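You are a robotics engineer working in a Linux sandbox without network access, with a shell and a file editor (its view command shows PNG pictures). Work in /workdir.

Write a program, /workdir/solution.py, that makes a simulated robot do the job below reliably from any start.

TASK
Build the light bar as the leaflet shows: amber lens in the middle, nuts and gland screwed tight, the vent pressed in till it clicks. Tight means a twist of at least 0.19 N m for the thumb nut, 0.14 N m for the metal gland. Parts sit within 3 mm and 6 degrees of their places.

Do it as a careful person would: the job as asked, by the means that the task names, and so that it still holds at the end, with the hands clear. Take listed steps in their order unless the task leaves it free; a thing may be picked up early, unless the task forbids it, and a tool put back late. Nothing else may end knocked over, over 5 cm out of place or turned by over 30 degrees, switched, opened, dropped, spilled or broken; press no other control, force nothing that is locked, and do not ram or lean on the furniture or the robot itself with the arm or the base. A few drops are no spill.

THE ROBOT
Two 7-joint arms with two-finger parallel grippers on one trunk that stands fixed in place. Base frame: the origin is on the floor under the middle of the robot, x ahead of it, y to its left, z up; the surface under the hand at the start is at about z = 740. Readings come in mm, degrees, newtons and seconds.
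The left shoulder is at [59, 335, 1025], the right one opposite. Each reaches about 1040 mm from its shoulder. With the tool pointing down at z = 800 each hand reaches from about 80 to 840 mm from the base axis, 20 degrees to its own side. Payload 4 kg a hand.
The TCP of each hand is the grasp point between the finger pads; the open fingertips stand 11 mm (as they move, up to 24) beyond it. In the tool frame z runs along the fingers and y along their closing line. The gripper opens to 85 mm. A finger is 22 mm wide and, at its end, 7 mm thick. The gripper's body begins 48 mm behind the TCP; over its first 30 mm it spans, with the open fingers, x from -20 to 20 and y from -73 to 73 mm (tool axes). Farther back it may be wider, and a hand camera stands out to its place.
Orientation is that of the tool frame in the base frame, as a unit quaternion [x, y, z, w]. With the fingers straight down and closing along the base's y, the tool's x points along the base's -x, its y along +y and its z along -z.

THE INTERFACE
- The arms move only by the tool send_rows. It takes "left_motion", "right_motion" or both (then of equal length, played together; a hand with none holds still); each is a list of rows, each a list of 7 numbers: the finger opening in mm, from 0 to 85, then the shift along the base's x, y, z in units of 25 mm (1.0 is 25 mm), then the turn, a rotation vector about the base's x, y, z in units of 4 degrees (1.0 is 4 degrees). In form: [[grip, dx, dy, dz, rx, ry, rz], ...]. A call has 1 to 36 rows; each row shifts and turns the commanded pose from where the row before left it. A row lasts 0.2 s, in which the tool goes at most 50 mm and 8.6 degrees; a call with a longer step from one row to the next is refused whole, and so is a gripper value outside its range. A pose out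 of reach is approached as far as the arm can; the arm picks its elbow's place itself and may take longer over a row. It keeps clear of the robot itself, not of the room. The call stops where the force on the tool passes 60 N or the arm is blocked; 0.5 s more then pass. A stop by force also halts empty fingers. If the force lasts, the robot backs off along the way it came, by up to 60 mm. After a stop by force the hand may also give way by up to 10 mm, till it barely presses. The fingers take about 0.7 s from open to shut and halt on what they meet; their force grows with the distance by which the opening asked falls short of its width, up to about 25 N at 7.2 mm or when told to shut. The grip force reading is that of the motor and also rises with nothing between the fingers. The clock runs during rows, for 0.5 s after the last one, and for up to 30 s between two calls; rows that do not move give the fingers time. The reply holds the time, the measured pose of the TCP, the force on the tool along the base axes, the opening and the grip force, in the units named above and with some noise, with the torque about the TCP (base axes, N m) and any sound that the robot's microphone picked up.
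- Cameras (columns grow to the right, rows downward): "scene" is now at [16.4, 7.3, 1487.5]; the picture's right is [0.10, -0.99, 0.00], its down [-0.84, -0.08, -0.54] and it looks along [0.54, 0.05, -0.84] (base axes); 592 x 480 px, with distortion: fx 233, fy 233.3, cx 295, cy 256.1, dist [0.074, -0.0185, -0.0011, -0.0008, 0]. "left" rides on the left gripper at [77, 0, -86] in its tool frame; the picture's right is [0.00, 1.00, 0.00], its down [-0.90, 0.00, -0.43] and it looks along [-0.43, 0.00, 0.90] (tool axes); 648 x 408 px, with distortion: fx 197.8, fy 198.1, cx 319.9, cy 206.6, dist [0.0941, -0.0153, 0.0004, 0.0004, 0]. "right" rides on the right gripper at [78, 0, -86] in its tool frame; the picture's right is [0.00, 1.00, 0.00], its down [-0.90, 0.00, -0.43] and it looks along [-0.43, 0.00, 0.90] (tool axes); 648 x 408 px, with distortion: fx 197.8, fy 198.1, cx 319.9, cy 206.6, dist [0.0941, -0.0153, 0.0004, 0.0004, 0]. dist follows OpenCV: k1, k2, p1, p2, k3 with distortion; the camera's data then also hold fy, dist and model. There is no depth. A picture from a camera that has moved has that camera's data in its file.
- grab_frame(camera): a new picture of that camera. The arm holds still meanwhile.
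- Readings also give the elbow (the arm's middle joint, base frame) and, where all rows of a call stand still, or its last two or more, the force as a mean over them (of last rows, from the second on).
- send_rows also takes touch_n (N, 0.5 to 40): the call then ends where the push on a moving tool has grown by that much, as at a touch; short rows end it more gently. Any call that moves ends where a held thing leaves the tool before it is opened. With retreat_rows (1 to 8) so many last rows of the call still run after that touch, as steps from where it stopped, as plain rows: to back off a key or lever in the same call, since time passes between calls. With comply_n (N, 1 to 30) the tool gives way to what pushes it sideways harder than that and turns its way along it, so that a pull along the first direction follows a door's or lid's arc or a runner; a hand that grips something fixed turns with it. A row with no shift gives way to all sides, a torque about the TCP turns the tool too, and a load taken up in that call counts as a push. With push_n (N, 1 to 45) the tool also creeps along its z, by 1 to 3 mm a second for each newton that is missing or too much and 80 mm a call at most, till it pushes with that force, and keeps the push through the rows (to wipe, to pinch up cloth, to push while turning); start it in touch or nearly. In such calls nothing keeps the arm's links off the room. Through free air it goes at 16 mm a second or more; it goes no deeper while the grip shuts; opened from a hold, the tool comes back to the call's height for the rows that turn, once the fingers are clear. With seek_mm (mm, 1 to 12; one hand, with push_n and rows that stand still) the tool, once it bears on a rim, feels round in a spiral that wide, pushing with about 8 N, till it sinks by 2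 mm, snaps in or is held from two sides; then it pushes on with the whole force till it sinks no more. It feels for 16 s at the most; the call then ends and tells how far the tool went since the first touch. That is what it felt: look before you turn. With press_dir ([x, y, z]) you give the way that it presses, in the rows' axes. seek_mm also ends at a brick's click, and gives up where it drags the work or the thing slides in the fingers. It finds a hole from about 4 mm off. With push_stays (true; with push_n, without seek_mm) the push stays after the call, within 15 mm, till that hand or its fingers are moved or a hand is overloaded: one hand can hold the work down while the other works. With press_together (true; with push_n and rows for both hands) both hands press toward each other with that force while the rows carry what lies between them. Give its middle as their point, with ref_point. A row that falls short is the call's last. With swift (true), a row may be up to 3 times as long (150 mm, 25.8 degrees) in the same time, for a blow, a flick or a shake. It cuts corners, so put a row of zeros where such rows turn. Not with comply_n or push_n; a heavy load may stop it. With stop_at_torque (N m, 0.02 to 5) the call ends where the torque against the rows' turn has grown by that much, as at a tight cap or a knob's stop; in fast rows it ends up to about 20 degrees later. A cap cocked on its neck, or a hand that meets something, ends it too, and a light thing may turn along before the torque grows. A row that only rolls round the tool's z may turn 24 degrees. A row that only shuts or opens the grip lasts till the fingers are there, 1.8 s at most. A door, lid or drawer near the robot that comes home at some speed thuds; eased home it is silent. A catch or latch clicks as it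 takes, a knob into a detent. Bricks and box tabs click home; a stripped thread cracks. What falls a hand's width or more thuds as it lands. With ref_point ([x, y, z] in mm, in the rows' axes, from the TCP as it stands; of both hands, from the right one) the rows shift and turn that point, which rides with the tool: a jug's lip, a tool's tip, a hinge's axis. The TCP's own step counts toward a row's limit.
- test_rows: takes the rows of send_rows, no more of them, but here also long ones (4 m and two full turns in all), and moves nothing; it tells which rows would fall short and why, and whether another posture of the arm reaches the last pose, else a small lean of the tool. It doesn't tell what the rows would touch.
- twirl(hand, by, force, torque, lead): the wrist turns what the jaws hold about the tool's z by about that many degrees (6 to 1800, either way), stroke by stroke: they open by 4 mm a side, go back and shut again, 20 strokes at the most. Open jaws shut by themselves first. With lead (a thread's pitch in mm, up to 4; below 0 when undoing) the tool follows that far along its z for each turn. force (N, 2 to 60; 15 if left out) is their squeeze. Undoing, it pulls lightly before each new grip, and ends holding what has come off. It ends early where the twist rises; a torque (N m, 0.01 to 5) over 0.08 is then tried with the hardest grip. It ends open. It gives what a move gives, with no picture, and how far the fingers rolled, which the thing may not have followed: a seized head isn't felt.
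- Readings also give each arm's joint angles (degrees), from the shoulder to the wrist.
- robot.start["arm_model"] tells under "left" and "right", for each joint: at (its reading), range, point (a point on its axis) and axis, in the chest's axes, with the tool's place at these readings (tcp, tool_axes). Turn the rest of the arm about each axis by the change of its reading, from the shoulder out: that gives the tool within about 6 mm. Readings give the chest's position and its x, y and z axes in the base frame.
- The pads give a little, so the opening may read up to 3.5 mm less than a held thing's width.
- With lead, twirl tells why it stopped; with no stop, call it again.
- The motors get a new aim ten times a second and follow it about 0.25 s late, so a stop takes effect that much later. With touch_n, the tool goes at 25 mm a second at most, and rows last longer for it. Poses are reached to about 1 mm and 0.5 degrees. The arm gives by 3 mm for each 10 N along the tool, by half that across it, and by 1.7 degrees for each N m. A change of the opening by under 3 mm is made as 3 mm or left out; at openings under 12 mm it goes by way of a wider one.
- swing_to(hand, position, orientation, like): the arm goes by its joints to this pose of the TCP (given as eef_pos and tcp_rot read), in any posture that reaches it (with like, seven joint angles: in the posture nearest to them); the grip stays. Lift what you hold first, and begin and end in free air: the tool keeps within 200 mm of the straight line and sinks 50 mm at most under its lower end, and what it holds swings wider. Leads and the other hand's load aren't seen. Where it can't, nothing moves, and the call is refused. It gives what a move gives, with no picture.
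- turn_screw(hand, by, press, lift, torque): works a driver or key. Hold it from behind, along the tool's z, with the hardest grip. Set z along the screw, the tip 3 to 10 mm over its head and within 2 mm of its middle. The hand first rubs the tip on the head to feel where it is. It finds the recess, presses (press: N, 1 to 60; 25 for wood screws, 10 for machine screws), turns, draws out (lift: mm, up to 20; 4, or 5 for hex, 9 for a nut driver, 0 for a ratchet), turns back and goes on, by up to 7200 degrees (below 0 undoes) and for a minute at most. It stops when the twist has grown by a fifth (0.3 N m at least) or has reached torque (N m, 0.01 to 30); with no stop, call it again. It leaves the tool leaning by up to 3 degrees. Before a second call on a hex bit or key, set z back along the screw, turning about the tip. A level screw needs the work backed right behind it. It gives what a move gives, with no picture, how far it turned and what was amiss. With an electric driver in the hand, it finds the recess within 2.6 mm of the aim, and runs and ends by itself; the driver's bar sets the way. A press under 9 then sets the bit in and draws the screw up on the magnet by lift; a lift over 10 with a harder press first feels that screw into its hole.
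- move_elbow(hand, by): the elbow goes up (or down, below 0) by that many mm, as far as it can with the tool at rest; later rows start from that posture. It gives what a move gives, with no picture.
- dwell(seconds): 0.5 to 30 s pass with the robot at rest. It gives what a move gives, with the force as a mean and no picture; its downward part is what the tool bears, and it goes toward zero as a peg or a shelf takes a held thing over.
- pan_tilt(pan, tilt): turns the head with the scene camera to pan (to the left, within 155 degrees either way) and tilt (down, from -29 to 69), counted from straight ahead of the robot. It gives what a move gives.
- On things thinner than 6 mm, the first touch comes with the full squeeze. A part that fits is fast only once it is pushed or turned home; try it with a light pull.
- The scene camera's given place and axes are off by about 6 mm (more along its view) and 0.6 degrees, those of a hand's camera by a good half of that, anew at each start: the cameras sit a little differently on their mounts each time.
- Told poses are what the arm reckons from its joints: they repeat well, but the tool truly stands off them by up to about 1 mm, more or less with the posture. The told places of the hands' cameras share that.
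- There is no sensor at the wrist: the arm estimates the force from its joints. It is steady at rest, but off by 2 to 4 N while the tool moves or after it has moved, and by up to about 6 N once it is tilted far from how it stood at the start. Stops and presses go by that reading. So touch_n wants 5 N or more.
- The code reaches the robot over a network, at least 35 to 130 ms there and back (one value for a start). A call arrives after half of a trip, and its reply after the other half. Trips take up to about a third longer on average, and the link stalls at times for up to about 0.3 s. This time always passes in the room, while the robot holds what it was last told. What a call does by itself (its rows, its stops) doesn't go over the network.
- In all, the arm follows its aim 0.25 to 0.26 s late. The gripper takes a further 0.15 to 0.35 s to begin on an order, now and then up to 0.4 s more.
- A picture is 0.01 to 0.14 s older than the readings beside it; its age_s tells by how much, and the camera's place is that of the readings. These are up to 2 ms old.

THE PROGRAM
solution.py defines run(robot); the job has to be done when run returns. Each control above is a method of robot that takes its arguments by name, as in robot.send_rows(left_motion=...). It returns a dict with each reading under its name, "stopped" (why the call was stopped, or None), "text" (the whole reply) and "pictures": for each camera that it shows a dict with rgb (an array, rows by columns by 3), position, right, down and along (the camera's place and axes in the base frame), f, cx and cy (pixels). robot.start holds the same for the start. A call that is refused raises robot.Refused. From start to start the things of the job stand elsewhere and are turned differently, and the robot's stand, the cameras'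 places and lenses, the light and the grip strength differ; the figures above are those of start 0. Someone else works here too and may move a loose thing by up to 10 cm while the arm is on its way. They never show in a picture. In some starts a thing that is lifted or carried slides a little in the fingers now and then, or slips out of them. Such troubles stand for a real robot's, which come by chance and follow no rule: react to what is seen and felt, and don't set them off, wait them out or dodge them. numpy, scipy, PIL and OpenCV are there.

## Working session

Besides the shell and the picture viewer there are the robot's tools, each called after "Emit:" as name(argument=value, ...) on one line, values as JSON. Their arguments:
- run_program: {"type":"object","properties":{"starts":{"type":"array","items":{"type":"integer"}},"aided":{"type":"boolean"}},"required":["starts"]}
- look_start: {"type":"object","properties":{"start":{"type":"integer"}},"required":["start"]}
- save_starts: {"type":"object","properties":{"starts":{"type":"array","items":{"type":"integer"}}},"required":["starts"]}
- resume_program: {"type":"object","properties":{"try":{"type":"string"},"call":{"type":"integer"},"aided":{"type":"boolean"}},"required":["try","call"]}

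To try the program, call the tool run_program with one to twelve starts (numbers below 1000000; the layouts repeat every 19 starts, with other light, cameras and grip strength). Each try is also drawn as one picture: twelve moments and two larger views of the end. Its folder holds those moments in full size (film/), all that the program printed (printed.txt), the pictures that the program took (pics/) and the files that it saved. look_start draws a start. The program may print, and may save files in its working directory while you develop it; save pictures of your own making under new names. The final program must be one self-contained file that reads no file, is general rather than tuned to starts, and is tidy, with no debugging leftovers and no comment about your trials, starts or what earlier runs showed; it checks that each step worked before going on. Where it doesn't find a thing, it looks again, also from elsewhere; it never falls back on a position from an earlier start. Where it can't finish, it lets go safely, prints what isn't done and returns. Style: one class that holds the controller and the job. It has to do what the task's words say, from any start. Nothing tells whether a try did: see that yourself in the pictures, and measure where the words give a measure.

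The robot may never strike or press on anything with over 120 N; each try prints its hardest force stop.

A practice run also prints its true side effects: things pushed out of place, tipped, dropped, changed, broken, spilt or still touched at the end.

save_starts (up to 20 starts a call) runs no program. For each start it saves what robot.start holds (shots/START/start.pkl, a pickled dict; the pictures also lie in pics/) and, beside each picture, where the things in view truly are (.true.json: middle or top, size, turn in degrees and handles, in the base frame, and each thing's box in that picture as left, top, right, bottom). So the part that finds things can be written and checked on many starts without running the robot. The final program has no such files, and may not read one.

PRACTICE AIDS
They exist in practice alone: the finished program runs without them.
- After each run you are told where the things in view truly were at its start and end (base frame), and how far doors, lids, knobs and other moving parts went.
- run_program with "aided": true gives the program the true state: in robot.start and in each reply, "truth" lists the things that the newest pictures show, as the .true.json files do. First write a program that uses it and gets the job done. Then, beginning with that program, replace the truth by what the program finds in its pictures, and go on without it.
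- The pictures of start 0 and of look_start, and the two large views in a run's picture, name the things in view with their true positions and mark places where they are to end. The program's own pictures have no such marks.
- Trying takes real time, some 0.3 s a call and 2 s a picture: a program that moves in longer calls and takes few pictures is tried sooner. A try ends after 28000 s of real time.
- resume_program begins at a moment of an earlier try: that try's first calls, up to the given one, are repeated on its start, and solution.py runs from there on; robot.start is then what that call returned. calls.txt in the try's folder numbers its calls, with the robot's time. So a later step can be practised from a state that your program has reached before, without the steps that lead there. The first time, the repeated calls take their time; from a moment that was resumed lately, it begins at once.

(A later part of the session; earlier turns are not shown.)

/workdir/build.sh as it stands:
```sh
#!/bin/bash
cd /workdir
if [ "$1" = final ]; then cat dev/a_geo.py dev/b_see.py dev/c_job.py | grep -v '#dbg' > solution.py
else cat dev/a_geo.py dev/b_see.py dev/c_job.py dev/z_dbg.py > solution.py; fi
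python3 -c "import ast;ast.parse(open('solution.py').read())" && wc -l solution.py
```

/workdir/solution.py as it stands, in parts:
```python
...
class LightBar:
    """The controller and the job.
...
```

Emit:
run_program(starts=[100,1,2,3,5,6,8,9,10,12], aided=true)

```text
start 100: the program ran to its end; ended at 2111 s after 897 calls; force stops 0; side effects: none; picture: runs/050_start100/film.png
truly, at the start (base frame, mm): finned lamp base middle [613.0, 21.0, 759.0], turned -92.0 degrees; potted driver middle [698.0, 276.0, 751.0], turned -107.0 degrees; led module middle [559.0, 346.0, 744.0], turned 169.0 degrees; reflector cup middle [805.0, 274.0, 752.0], turned 1.0 degrees; flood lens middle [562.0, 497.0, 749.0], turned -116.0 degrees; led module middle [458.0, 413.0, 744.0], turned -130.0 degrees; reflector cup middle [546.0, 268.0, 752.0], turned 89.0 degrees; amber lens middle [727.0, 444.0, 749.0], turned 13.0 degrees; led module middle [898.0, 194.0, 744.0], turned -158.0 degrees; reflector cup middle [457.0, 180.0, 752.0], turned 104.0 degrees; flood lens middle [633.0, 247.0, 749.0], turned -85.0 degrees; lamp gasket middle [494.0, -4.0, 754.0], turned -94.0 degrees; lamp hood middle [727.0, 26.0, 761.0], turned -93.0 degrees; thumb nut middle [763.0, -172.0, 749.0], turned 158.0 degrees; thumb nut middle [446.0, -227.0, 749.0], turned -25.0 degrees; thumb nut middle [755.0, -253.0, 749.0], turned -62.0 degrees
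truly, at the end (base frame, mm): finned lamp base middle [613.0, 24.0, 759.0], turned -92.0 degrees; potted driver middle [698.0, 276.0, 751.0], turned -107.0 degrees; led module middle [559.0, 346.0, 744.0], turned 169.0 degrees; reflector cup middle [805.0, 274.0, 752.0], turned 1.0 degrees; flood lens middle [562.0, 497.0, 749.0], turned -116.0 degrees; led module middle [458.0, 413.0, 744.0], turned -130.0 degrees; reflector cup middle [544.0, 267.0, 754.0], turned 94.0 degrees; amber lens middle [727.0, 444.0, 749.0], turned 13.0 degrees; led module middle [898.0, 194.0, 744.0], turned -158.0 degrees; reflector cup middle [457.0, 180.0, 752.0], turned 104.0 degrees; flood lens middle [636.0, 249.0, 749.0], turned -85.0 degrees; lamp gasket middle [613.0, 55.0, 766.0], turned -92.0 degrees; lamp hood middle [614.0, 54.0, 789.0], turned -92.0 degrees; thumb nut middle [581.0, -69.0, 782.0], turned -121.0 degrees; thumb nut middle [637.0, -71.0, 782.0], turned 90.0 degrees; thumb nut middle [647.0, 178.0, 782.0], turned -135.0 degrees
6 setbacks; The light bar is built.

start 1: the program ran to its end; ended at 1437 s after 590 calls; force stops 0; side effects: none; picture: runs/050_start1/film.png
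truly, at the start (base frame, mm): finned lamp base middle [514.0, -127.0, 759.0], turned -87.0 degrees; potted driver middle [462.0, 346.0, 751.0], turned 51.0 degrees; led module middle [407.0, 222.0, 744.0], turned -4.0 degrees; reflector cup middle [568.0, 207.0, 752.0], turned 96.0 degrees; flood lens middle [677.0, 226.0, 749.0], turned -121.0 degrees; led module middle [445.0, 126.0, 744.0], turned -180.0 degrees; reflector cup middle [637.0, 41.0, 752.0], turned 87.0 degrees; amber lens middle [495.0, 231.0, 749.0], turned 41.0 degrees; led module middle [364.0, 142.0, 744.0], turned -47.0 degrees; reflector cup middle [345.0, 305.0, 752.0], turned -13.0 degrees; flood lens middle [623.0, 136.0, 749.0], turned 79.0 degrees; lamp gasket middle [389.0, -68.0, 754.0], turned -87.0 degrees; lamp hood middle [646.0, -220.0, 761.0], turned -89.0 degrees; thumb nut middle [382.0, -331.0, 749.0], turned -141.0 degrees; thumb nut middle [486.0, -478.0, 749.0], turned 0.0 degrees; thumb nut middle [393.0, -471.0, 749.0], turned 167.0 degrees
truly, at the end (base frame, mm): finned lamp base middle [512.0, -126.0, 759.0], turned -87.0 degrees; potted driver middle [462.0, 346.0, 751.0], turned 51.0 degrees; led module middle [407.0, 222.0, 744.0], turned -4.0 degrees; reflector cup middle [568.0, 207.0, 752.0], turned 96.0 degrees; flood lens middle [677.0, 226.0, 749.0], turned -121.0 degrees; led module middle [445.0, 126.0, 744.0], turned -180.0 degrees; reflector cup middle [637.0, 41.0, 752.0], turned 87.0 degrees; amber lens middle [495.0, 231.0, 749.0], turned 41.0 degrees; led module middle [364.0, 142.0, 744.0], turned -47.0 degrees; reflector cup middle [345.0, 305.0, 752.0], turned -13.0 degrees; flood lens middle [623.0, 136.0, 749.0], turned 79.0 degrees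; lamp gasket middle [511.0, -95.0, 766.0], turned -87.0 degrees; lamp hood middle [511.0, -95.0, 789.0], turned -87.0 degrees; thumb nut middle [532.0, 31.0, 782.0], turned -55.0 degrees; thumb nut middle [476.0, 28.0, 782.0], turned 160.0 degrees; thumb nut middle [545.0, -219.0, 782.0], turned 130.0 degrees
2 setbacks; The light bar is built.

start 2: the program ran to its end; ended at 3308 s after 1469 calls; force stops 0; side effects: none; picture: runs/050_start2/film.png
truly, at the start (base frame, mm): finned lamp base middle [573.0, -106.0, 759.0], turned -84.0 degrees; potted driver middle [681.0, 202.0, 751.0], turned 68.0 degrees; led module middle [466.0, 363.0, 744.0], turned 151.0 degrees; reflector cup middle [648.0, 128.0, 752.0], turned 37.0 degrees; flood lens middle [676.0, 340.0, 749.0], turned 177.0 degrees; led module middle [421.0, 210.0, 744.0], turned -113.0 degrees; reflector cup middle [754.0, 157.0, 752.0], turned 43.0 degrees; amber lens middle [492.0, 179.0, 749.0], turned -171.0 degrees; led module middle [469.0, 291.0, 744.0], turned 180.0 degrees; reflector cup middle [378.0, 85.0, 752.0], turned -93.0 degrees; flood lens middle [579.0, 128.0, 749.0], turned 87.0 degrees; lamp gasket middle [425.0, -137.0, 754.0], turned -92.0 degrees; lamp hood middle [695.0, -107.0, 761.0], turned -90.0 degrees; thumb nut middle [507.0, -538.0, 749.0], turned 108.0 degrees; thumb nut middle [393.0, -433.0, 749.0], turned 88.0 degrees; thumb nut middle [444.0, -353.0, 749.0], turned 142.0 degrees
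truly, at the end (base frame, mm): finned lamp base middle [565.0, -97.0, 759.0], turned -87.0 degrees; potted driver middle [681.0, 202.0, 751.0], turned 68.0 degrees; led module middle [466.0, 363.0, 744.0], turned 151.0 degrees; reflector cup middle [648.0, 128.0, 752.0], turned 37.0 degrees; flood lens middle [676.0, 340.0, 749.0], turned 177.0 degrees; led module middle [421.0, 210.0, 744.0], turned -113.0 degrees; reflector cup middle [754.0, 157.0, 752.0], turned 43.0 degrees; amber lens middle [492.0, 179.0, 749.0], turned -171.0 degrees; led module middle [469.0, 291.0, 744.0], turned 180.0 degrees; reflector cup middle [378.0, 85.0, 752.0], turned -93.0 degrees; flood lens middle [579.0, 128.0, 749.0], turned 87.0 degrees; lamp gasket middle [563.0, -67.0, 766.0], turned -87.0 degrees; lamp hood middle [563.0, -67.0, 789.0], turned -87.0 degrees; thumb nut middle [528.0, 57.0, 782.0], turned -82.0 degrees; thumb nut middle [598.0, -190.0, 782.0], turned 55.0 degrees; thumb nut middle [548.0, -180.0, 783.0], turned -14.0 degrees
11 setbacks; Not done: nut, nut, gland

start 3: the program ran to its end; ended at 1278 s after 516 calls; force stops 0; side effects: none; picture: runs/050_start3/film.png
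truly, at the start (base frame, mm): finned lamp base middle [631.0, -92.0, 759.0], turned -84.0 degrees; potted driver middle [780.0, 151.0, 751.0], turned 113.0 degrees; led module middle [494.0, 163.0, 744.0], turned 169.0 degrees; reflector cup middle [483.0, 247.0, 752.0], turned -52.0 degrees; flood lens middle [630.0, 280.0, 749.0], turned -140.0 degrees; led module middle [498.0, 343.0, 744.0], turned 79.0 degrees; reflector cup middle [656.0, 383.0, 752.0], turned -68.0 degrees; amber lens middle [811.0, 251.0, 749.0], turned 157.0 degrees; led module middle [485.0, 93.0, 744.0], turned 135.0 degrees; reflector cup middle [631.0, 209.0, 752.0], turned 39.0 degrees; flood lens middle [637.0, 137.0, 749.0], turned -60.0 degrees; lamp gasket middle [492.0, -164.0, 754.0], turned -87.0 degrees; lamp hood middle [775.0, -66.0, 761.0], turned -92.0 degrees; thumb nut middle [445.0, -398.0, 749.0], turned 151.0 degrees; thumb nut middle [749.0, -310.0, 749.0], turned -49.0 degrees; thumb nut middle [495.0, -348.0, 749.0], turned -105.0 degrees
truly, at the end (base frame, mm): finned lamp base middle [629.0, -90.0, 759.0], turned -85.0 degrees; potted driver middle [780.0, 151.0, 751.0], turned 113.0 degrees; led module middle [494.0, 163.0, 744.0], turned 169.0 degrees; reflector cup middle [483.0, 247.0, 752.0], turned -52.0 degrees; flood lens middle [630.0, 280.0, 749.0], turned -140.0 degrees; led module middle [498.0, 343.0, 744.0], turned 79.0 degrees; reflector cup middle [656.0, 383.0, 752.0], turned -68.0 degrees; amber lens middle [811.0, 251.0, 749.0], turned 157.0 degrees; led module middle [485.0, 93.0, 744.0], turned 135.0 degrees; reflector cup middle [631.0, 209.0, 752.0], turned 39.0 degrees; flood lens middle [637.0, 137.0, 749.0], turned -60.0 degrees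; lamp gasket middle [626.0, -58.0, 766.0], turned -85.0 degrees; lamp hood middle [626.0, -58.0, 789.0], turned -85.0 degrees; thumb nut middle [610.0, -186.0, 782.0], turned -95.0 degrees; thumb nut middle [642.0, 68.0, 782.0], turned 52.0 degrees; thumb nut middle [665.0, -181.0, 782.0], turned -150.0 degrees
0 setbacks; The light bar is built.

start 5: the program ran to its end; ended at 1421 s after 609 calls; force stops 0; side effects: none; picture: runs/050_start5/film.png
truly, at the start (base frame, mm): finned lamp base middle [613.0, 21.0, 759.0], turned -92.0 degrees; potted driver middle [698.0, 276.0, 751.0], turned -107.0 degrees; led module middle [560.0, 346.0, 744.0], turned 169.0 degrees; reflector cup middle [805.0, 274.0, 752.0], turned 1.0 degrees; flood lens middle [562.0, 497.0, 749.0], turned -116.0 degrees; led module middle [458.0, 413.0, 744.0], turned -130.0 degrees; reflector cup middle [546.0, 268.0, 752.0], turned 89.0 degrees; amber lens middle [727.0, 444.0, 749.0], turned 13.0 degrees; led module middle [898.0, 193.0, 744.0], turned -158.0 degrees; reflector cup middle [457.0, 180.0, 752.0], turned 104.0 degrees; flood lens middle [633.0, 247.0, 749.0], turned -85.0 degrees; lamp gasket middle [494.0, -4.0, 754.0], turned -94.0 degrees; lamp hood middle [727.0, 26.0, 761.0], turned -93.0 degrees; thumb nut middle [763.0, -172.0, 749.0], turned 158.0 degrees; thumb nut middle [446.0, -227.0, 749.0], turned -25.0 degrees; thumb nut middle [755.0, -253.0, 749.0], turned -62.0 degrees
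truly, at the end (base frame, mm): finned lamp base middle [614.0, 24.0, 759.0], turned -92.0 degrees; potted driver middle [698.0, 276.0, 751.0], turned -107.0 degrees; led module middle [560.0, 346.0, 744.0], turned 169.0 degrees; reflector cup middle [805.0, 274.0, 752.0], turned 1.0 degrees; flood lens middle [562.0, 497.0, 749.0], turned -116.0 degrees; led module middle [458.0, 413.0, 744.0], turned -130.0 degrees; reflector cup middle [546.0, 268.0, 752.0], turned 89.0 degrees; amber lens middle [727.0, 444.0, 749.0], turned 13.0 degrees; led module middle [898.0, 193.0, 744.0], turned -158.0 degrees; reflector cup middle [457.0, 180.0, 752.0], turned 104.0 degrees; flood lens middle [633.0, 247.0, 749.0], turned -85.0 degrees; lamp gasket middle [616.0, 55.0, 766.0], turned -92.0 degrees; lamp hood middle [616.0, 55.0, 789.0], turned -92.0 degrees; thumb nut middle [583.0, -69.0, 782.0], turned -113.0 degrees; thumb nut middle [639.0, -71.0, 782.0], turned 87.0 degrees; thumb nut middle [648.0, 179.0, 782.0], turned 47.0 degrees
0 setbacks; The light bar is built.

start 6: the program ran to its end; ended at 1319 s after 524 calls; force stops 0; side effects: none; picture: runs/050_start6/film.png
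truly, at the start (base frame, mm): finned lamp base middle [637.0, -52.0, 759.0], turned -89.0 degrees; potted driver middle [790.0, 218.0, 751.0], turned -110.0 degrees; led module middle [528.0, 419.0, 744.0], turned 126.0 degrees; reflector cup middle [512.0, 107.0, 752.0], turned -98.0 degrees; flood lens middle [559.0, 207.0, 749.0], turned -96.0 degrees; led module middle [455.0, 342.0, 744.0], turned -129.0 degrees; reflector cup middle [527.0, 320.0, 752.0], turned 40.0 degrees; amber lens middle [694.0, 400.0, 749.0], turned 170.0 degrees; led module middle [683.0, 179.0, 744.0], turned -116.0 degrees; reflector cup middle [716.0, 268.0, 752.0], turned -39.0 degrees; flood lens middle [834.0, 147.0, 749.0], turned -159.0 degrees; lamp gasket middle [504.0, -93.0, 754.0], turned -88.0 degrees; lamp hood middle [799.0, -83.0, 761.0], turned -96.0 degrees; thumb nut middle [536.0, -266.0, 749.0], turned 92.0 degrees; thumb nut middle [500.0, -380.0, 749.0], turned 36.0 degrees; thumb nut middle [419.0, -139.0, 749.0], turned 80.0 degrees
truly, at the end (base frame, mm): finned lamp base middle [634.0, -50.0, 759.0], turned -90.0 degrees; potted driver middle [790.0, 218.0, 751.0], turned -110.0 degrees; led module middle [528.0, 419.0, 744.0], turned 126.0 degrees; reflector cup middle [512.0, 107.0, 752.0], turned -98.0 degrees; flood lens middle [559.0, 207.0, 749.0], turned -96.0 degrees; led module middle [455.0, 342.0, 744.0], turned -129.0 degrees; reflector cup middle [527.0, 320.0, 752.0], turned 40.0 degrees; amber lens middle [694.0, 400.0, 749.0], turned 170.0 degrees; led module middle [683.0, 179.0, 744.0], turned -116.0 degrees; reflector cup middle [716.0, 268.0, 752.0], turned -39.0 degrees; flood lens middle [834.0, 147.0, 749.0], turned -159.0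 degrees; lamp gasket middle [634.0, -19.0, 766.0], turned -90.0 degrees; lamp hood middle [634.0, -19.0, 789.0], turned -90.0 degrees; thumb nut middle [606.0, -144.0, 782.0], turned 153.0 degrees; thumb nut middle [606.0, 106.0, 782.0], turned 153.0 degrees; thumb nut middle [662.0, 106.0, 782.0], turned -5.0 degrees
1 setbacks; The light bar is built.

start 8: the program ran to its end; ended at 1455 s after 622 calls; force stops 0; side effects: none; picture: runs/050_start8/film.png
truly, at the start (base frame, mm): finned lamp base middle [600.0, -9.0, 759.0], turned -88.0 degrees; potted driver middle [484.0, 525.0, 751.0], turned 160.0 degrees; led module middle [410.0, 419.0, 744.0], turned 164.0 degrees; reflector cup middle [634.0, 397.0, 752.0], turned 60.0 degrees; flood lens middle [612.0, 497.0, 749.0], turned -99.0 degrees; led module middle [615.0, 269.0, 744.0], turned -18.0 degrees; reflector cup middle [603.0, 333.0, 752.0], turned -105.0 degrees; amber lens middle [491.0, 386.0, 749.0], turned -1.0 degrees; led module middle [476.0, 205.0, 744.0], turned -99.0 degrees; reflector cup middle [781.0, 279.0, 752.0], turned 149.0 degrees; flood lens middle [448.0, 276.0, 749.0], turned -105.0 degrees; lamp gasket middle [482.0, -10.0, 754.0], turned -90.0 degrees; lamp hood middle [707.0, 19.0, 761.0], turned -90.0 degrees; thumb nut middle [456.0, -306.0, 749.0], turned 171.0 degrees; thumb nut middle [708.0, -192.0, 749.0], turned -127.0 degrees; thumb nut middle [377.0, -38.0, 749.0], turned 82.0 degrees
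truly, at the end (base frame, mm): finned lamp base middle [598.0, -7.0, 759.0], turned -88.0 degrees; potted driver middle [484.0, 525.0, 751.0], turned 160.0 degrees; led module middle [410.0, 419.0, 744.0], turned 164.0 degrees; reflector cup middle [634.0, 397.0, 752.0], turned 60.0 degrees; flood lens middle [612.0, 497.0, 749.0], turned -99.0 degrees; led module middle [615.0, 269.0, 744.0], turned -18.0 degrees; reflector cup middle [603.0, 333.0, 752.0], turned -105.0 degrees; amber lens middle [491.0, 386.0, 749.0], turned -1.0 degrees; led module middle [476.0, 205.0, 744.0], turned -99.0 degrees; reflector cup middle [781.0, 279.0, 752.0], turned 149.0 degrees; flood lens middle [448.0, 276.0, 749.0], turned -105.0 degrees; lamp gasket middle [597.0, 23.0, 766.0], turned -88.0 degrees; lamp hood middle [597.0, 24.0, 789.0], turned -88.0 degrees; thumb nut middle [629.0, -101.0, 782.0], turned -77.0 degrees; thumb nut middle [573.0, -102.0, 782.0], turned -59.0 degrees; thumb nut middle [621.0, 149.0, 782.0], turned -1.0 degrees
1 setbacks; The light bar is built.

start 9: the program ran to its end; ended at 3860 s after 1992 calls; force stops 0; side effects: none; picture: runs/050_start9/film.png
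truly, at the start (base frame, mm): finned lamp base middle [595.0, 71.0, 759.0], turned -89.0 degrees; potted driver middle [677.0, 499.0, 751.0], turned -60.0 degrees; led module middle [473.0, 313.0, 744.0], turned 179.0 degrees; reflector cup middle [839.0, 318.0, 752.0], turned 91.0 degrees; flood lens middle [507.0, 487.0, 749.0], turned 82.0 degrees; led module middle [668.0, 373.0, 744.0], turned 140.0 degrees; reflector cup middle [400.0, 373.0, 752.0], turned 85.0 degrees; amber lens middle [662.0, 605.0, 749.0], turned -100.0 degrees; led module middle [479.0, 387.0, 744.0], turned -150.0 degrees; reflector cup middle [542.0, 555.0, 752.0], turned 14.0 degrees; flood lens middle [563.0, 330.0, 749.0], turned 62.0 degrees; lamp gasket middle [466.0, 88.0, 754.0], turned -87.0 degrees; lamp hood middle [715.0, 136.0, 761.0], turned -89.0 degrees; thumb nut middle [424.0, -167.0, 749.0], turned 57.0 degrees; thumb nut middle [733.0, -146.0, 749.0], turned -171.0 degrees; thumb nut middle [685.0, -84.0, 749.0], turned 34.0 degrees
truly, at the end (base frame, mm): finned lamp base middle [592.0, 66.0, 759.0], turned -89.0 degrees; potted driver middle [677.0, 499.0, 751.0], turned -60.0 degrees; led module middle [473.0, 313.0, 744.0], turned 179.0 degrees; reflector cup middle [839.0, 318.0, 752.0], turned 91.0 degrees; flood lens middle [507.0, 487.0, 749.0], turned 82.0 degrees; led module middle [668.0, 373.0, 744.0], turned 140.0 degrees; reflector cup middle [400.0, 373.0, 752.0], turned 85.0 degrees; amber lens middle [662.0, 605.0, 749.0], turned -100.0 degrees; led module middle [479.0, 387.0, 744.0], turned -150.0 degrees; reflector cup middle [542.0, 555.0, 752.0], turned 14.0 degrees; flood lens middle [563.0, 330.0, 749.0], turned 62.0 degrees; lamp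 gasket middle [592.0, 97.0, 766.0], turned -89.0 degrees; lamp hood middle [592.0, 97.0, 789.0], turned -89.0 degrees; thumb nut middle [622.0, -28.0, 782.0], turned 150.0 degrees; thumb nut middle [562.0, 221.0, 782.0], turned 172.0 degrees; thumb nut middle [602.0, 213.0, 784.0], turned -152.0 degrees
11 setbacks; Not done: nut, gland

start 10: the program ran to its end; ended at 1440 s after 615 calls; force stops 0; side effects: none; picture: runs/050_start10/film.png
truly, at the start (base frame, mm): finned lamp base middle [611.0, -26.0, 759.0], turned -92.0 degrees; potted driver middle [726.0, 136.0, 751.0], turned -85.0 degrees; led module middle [467.0, 312.0, 744.0], turned 43.0 degrees; reflector cup middle [547.0, 215.0, 752.0], turned -180.0 degrees; flood lens middle [683.0, 280.0, 749.0], turned -143.0 degrees; led module middle [615.0, 340.0, 744.0], turned -81.0 degrees; reflector cup middle [566.0, 275.0, 752.0], turned 158.0 degrees; amber lens middle [534.0, 464.0, 749.0], turned 117.0 degrees; led module middle [890.0, 166.0, 744.0], turned 62.0 degrees; reflector cup middle [512.0, 381.0, 752.0], turned -162.0 degrees; flood lens middle [717.0, 201.0, 749.0], turned -174.0 degrees; lamp gasket middle [482.0, -27.0, 754.0], turned -90.0 degrees; lamp hood middle [772.0, -60.0, 761.0], turned -88.0 degrees; thumb nut middle [457.0, -263.0, 749.0], turned 173.0 degrees; thumb nut middle [581.0, -231.0, 749.0], turned -18.0 degrees; thumb nut middle [789.0, -248.0, 749.0], turned 162.0 degrees
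truly, at the end (base frame, mm): finned lamp base middle [608.0, -25.0, 759.0], turned -92.0 degrees; potted driver middle [726.0, 136.0, 751.0], turned -85.0 degrees; led module middle [467.0, 312.0, 744.0], turned 43.0 degrees; reflector cup middle [547.0, 215.0, 752.0], turned -180.0 degrees; flood lens middle [683.0, 280.0, 749.0], turned -143.0 degrees; led module middle [615.0, 340.0, 744.0], turned -81.0 degrees; reflector cup middle [566.0, 275.0, 752.0], turned 158.0 degrees; amber lens middle [534.0, 464.0, 749.0], turned 117.0 degrees; led module middle [890.0, 166.0, 744.0], turned 62.0 degrees; reflector cup middle [512.0, 381.0, 752.0], turned -162.0 degrees; flood lens middle [717.0, 201.0, 749.0], turned -174.0 degrees; lamp gasket middle [609.0, 6.0, 766.0], turned -92.0 degrees; lamp hood middle [609.0, 6.0, 789.0], turned -92.0 degrees; thumb nut middle [585.0, 132.0, 782.0], turned -84.0 degrees; thumb nut middle [641.0, 130.0, 782.0], turned 78.0 degrees; thumb nut middle [577.0, -118.0, 782.0], turned -153.0 degrees
0 setbacks; The light bar is built.

start 12: the program ran to its end; ended at 2428 s after 1059 calls; force stops 0; side effects: none; picture: runs/050_start12/film.png
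truly, at the start (base frame, mm): finned lamp base middle [516.0, 51.0, 759.0], turned -90.0 degrees; potted driver middle [522.0, 380.0, 751.0], turned -168.0 degrees; led module middle [355.0, 540.0, 744.0], turned 95.0 degrees; reflector cup middle [554.0, 454.0, 752.0], turned -94.0 degrees; flood lens middle [451.0, 347.0, 749.0], turned 128.0 degrees; led module middle [440.0, 412.0, 744.0], turned -13.0 degrees; reflector cup middle [625.0, 448.0, 752.0], turned 10.0 degrees; amber lens middle [371.0, 374.0, 749.0], turned 57.0 degrees; led module middle [363.0, 273.0, 744.0], turned -129.0 degrees; reflector cup middle [435.0, 491.0, 752.0], turned 104.0 degrees; flood lens middle [649.0, 241.0, 749.0], turned 73.0 degrees; lamp gasket middle [395.0, 50.0, 754.0], turned -90.0 degrees; lamp hood middle [661.0, 40.0, 761.0], turned 93.0 degrees; thumb nut middle [443.0, -199.0, 749.0], turned 123.0 degrees; thumb nut middle [322.0, -59.0, 749.0], turned -59.0 degrees; thumb nut middle [625.0, -156.0, 749.0], turned 107.0 degrees
truly, at the end (base frame, mm): finned lamp base middle [518.0, 58.0, 759.0], turned -89.0 degrees; potted driver middle [522.0, 380.0, 751.0], turned -168.0 degrees; led module middle [355.0, 540.0, 744.0], turned 95.0 degrees; reflector cup middle [554.0, 454.0, 752.0], turned -94.0 degrees; flood lens middle [451.0, 347.0, 749.0], turned 128.0 degrees; led module middle [440.0, 412.0, 744.0], turned -13.0 degrees; reflector cup middle [625.0, 448.0, 752.0], turned 10.0 degrees; amber lens middle [371.0, 374.0, 749.0], turned 57.0 degrees; led module middle [363.0, 273.0, 744.0], turned -129.0 degrees; reflector cup middle [435.0, 491.0, 752.0], turned 104.0 degrees; flood lens middle [649.0, 241.0, 749.0], turned 73.0 degrees; lamp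 gasket middle [518.0, 89.0, 766.0], turned -89.0 degrees; lamp hood middle [517.0, 89.0, 789.0], turned 91.0 degrees; thumb nut middle [546.0, -80.0, 773.0], turned 165.0 degrees; thumb nut middle [578.0, -74.0, 752.0], turned -88.0 degrees; thumb nut middle [573.0, -38.0, 752.0], turned 103.0 degrees
10 setbacks; Not done: nut, nut, nut, nut, gland
```

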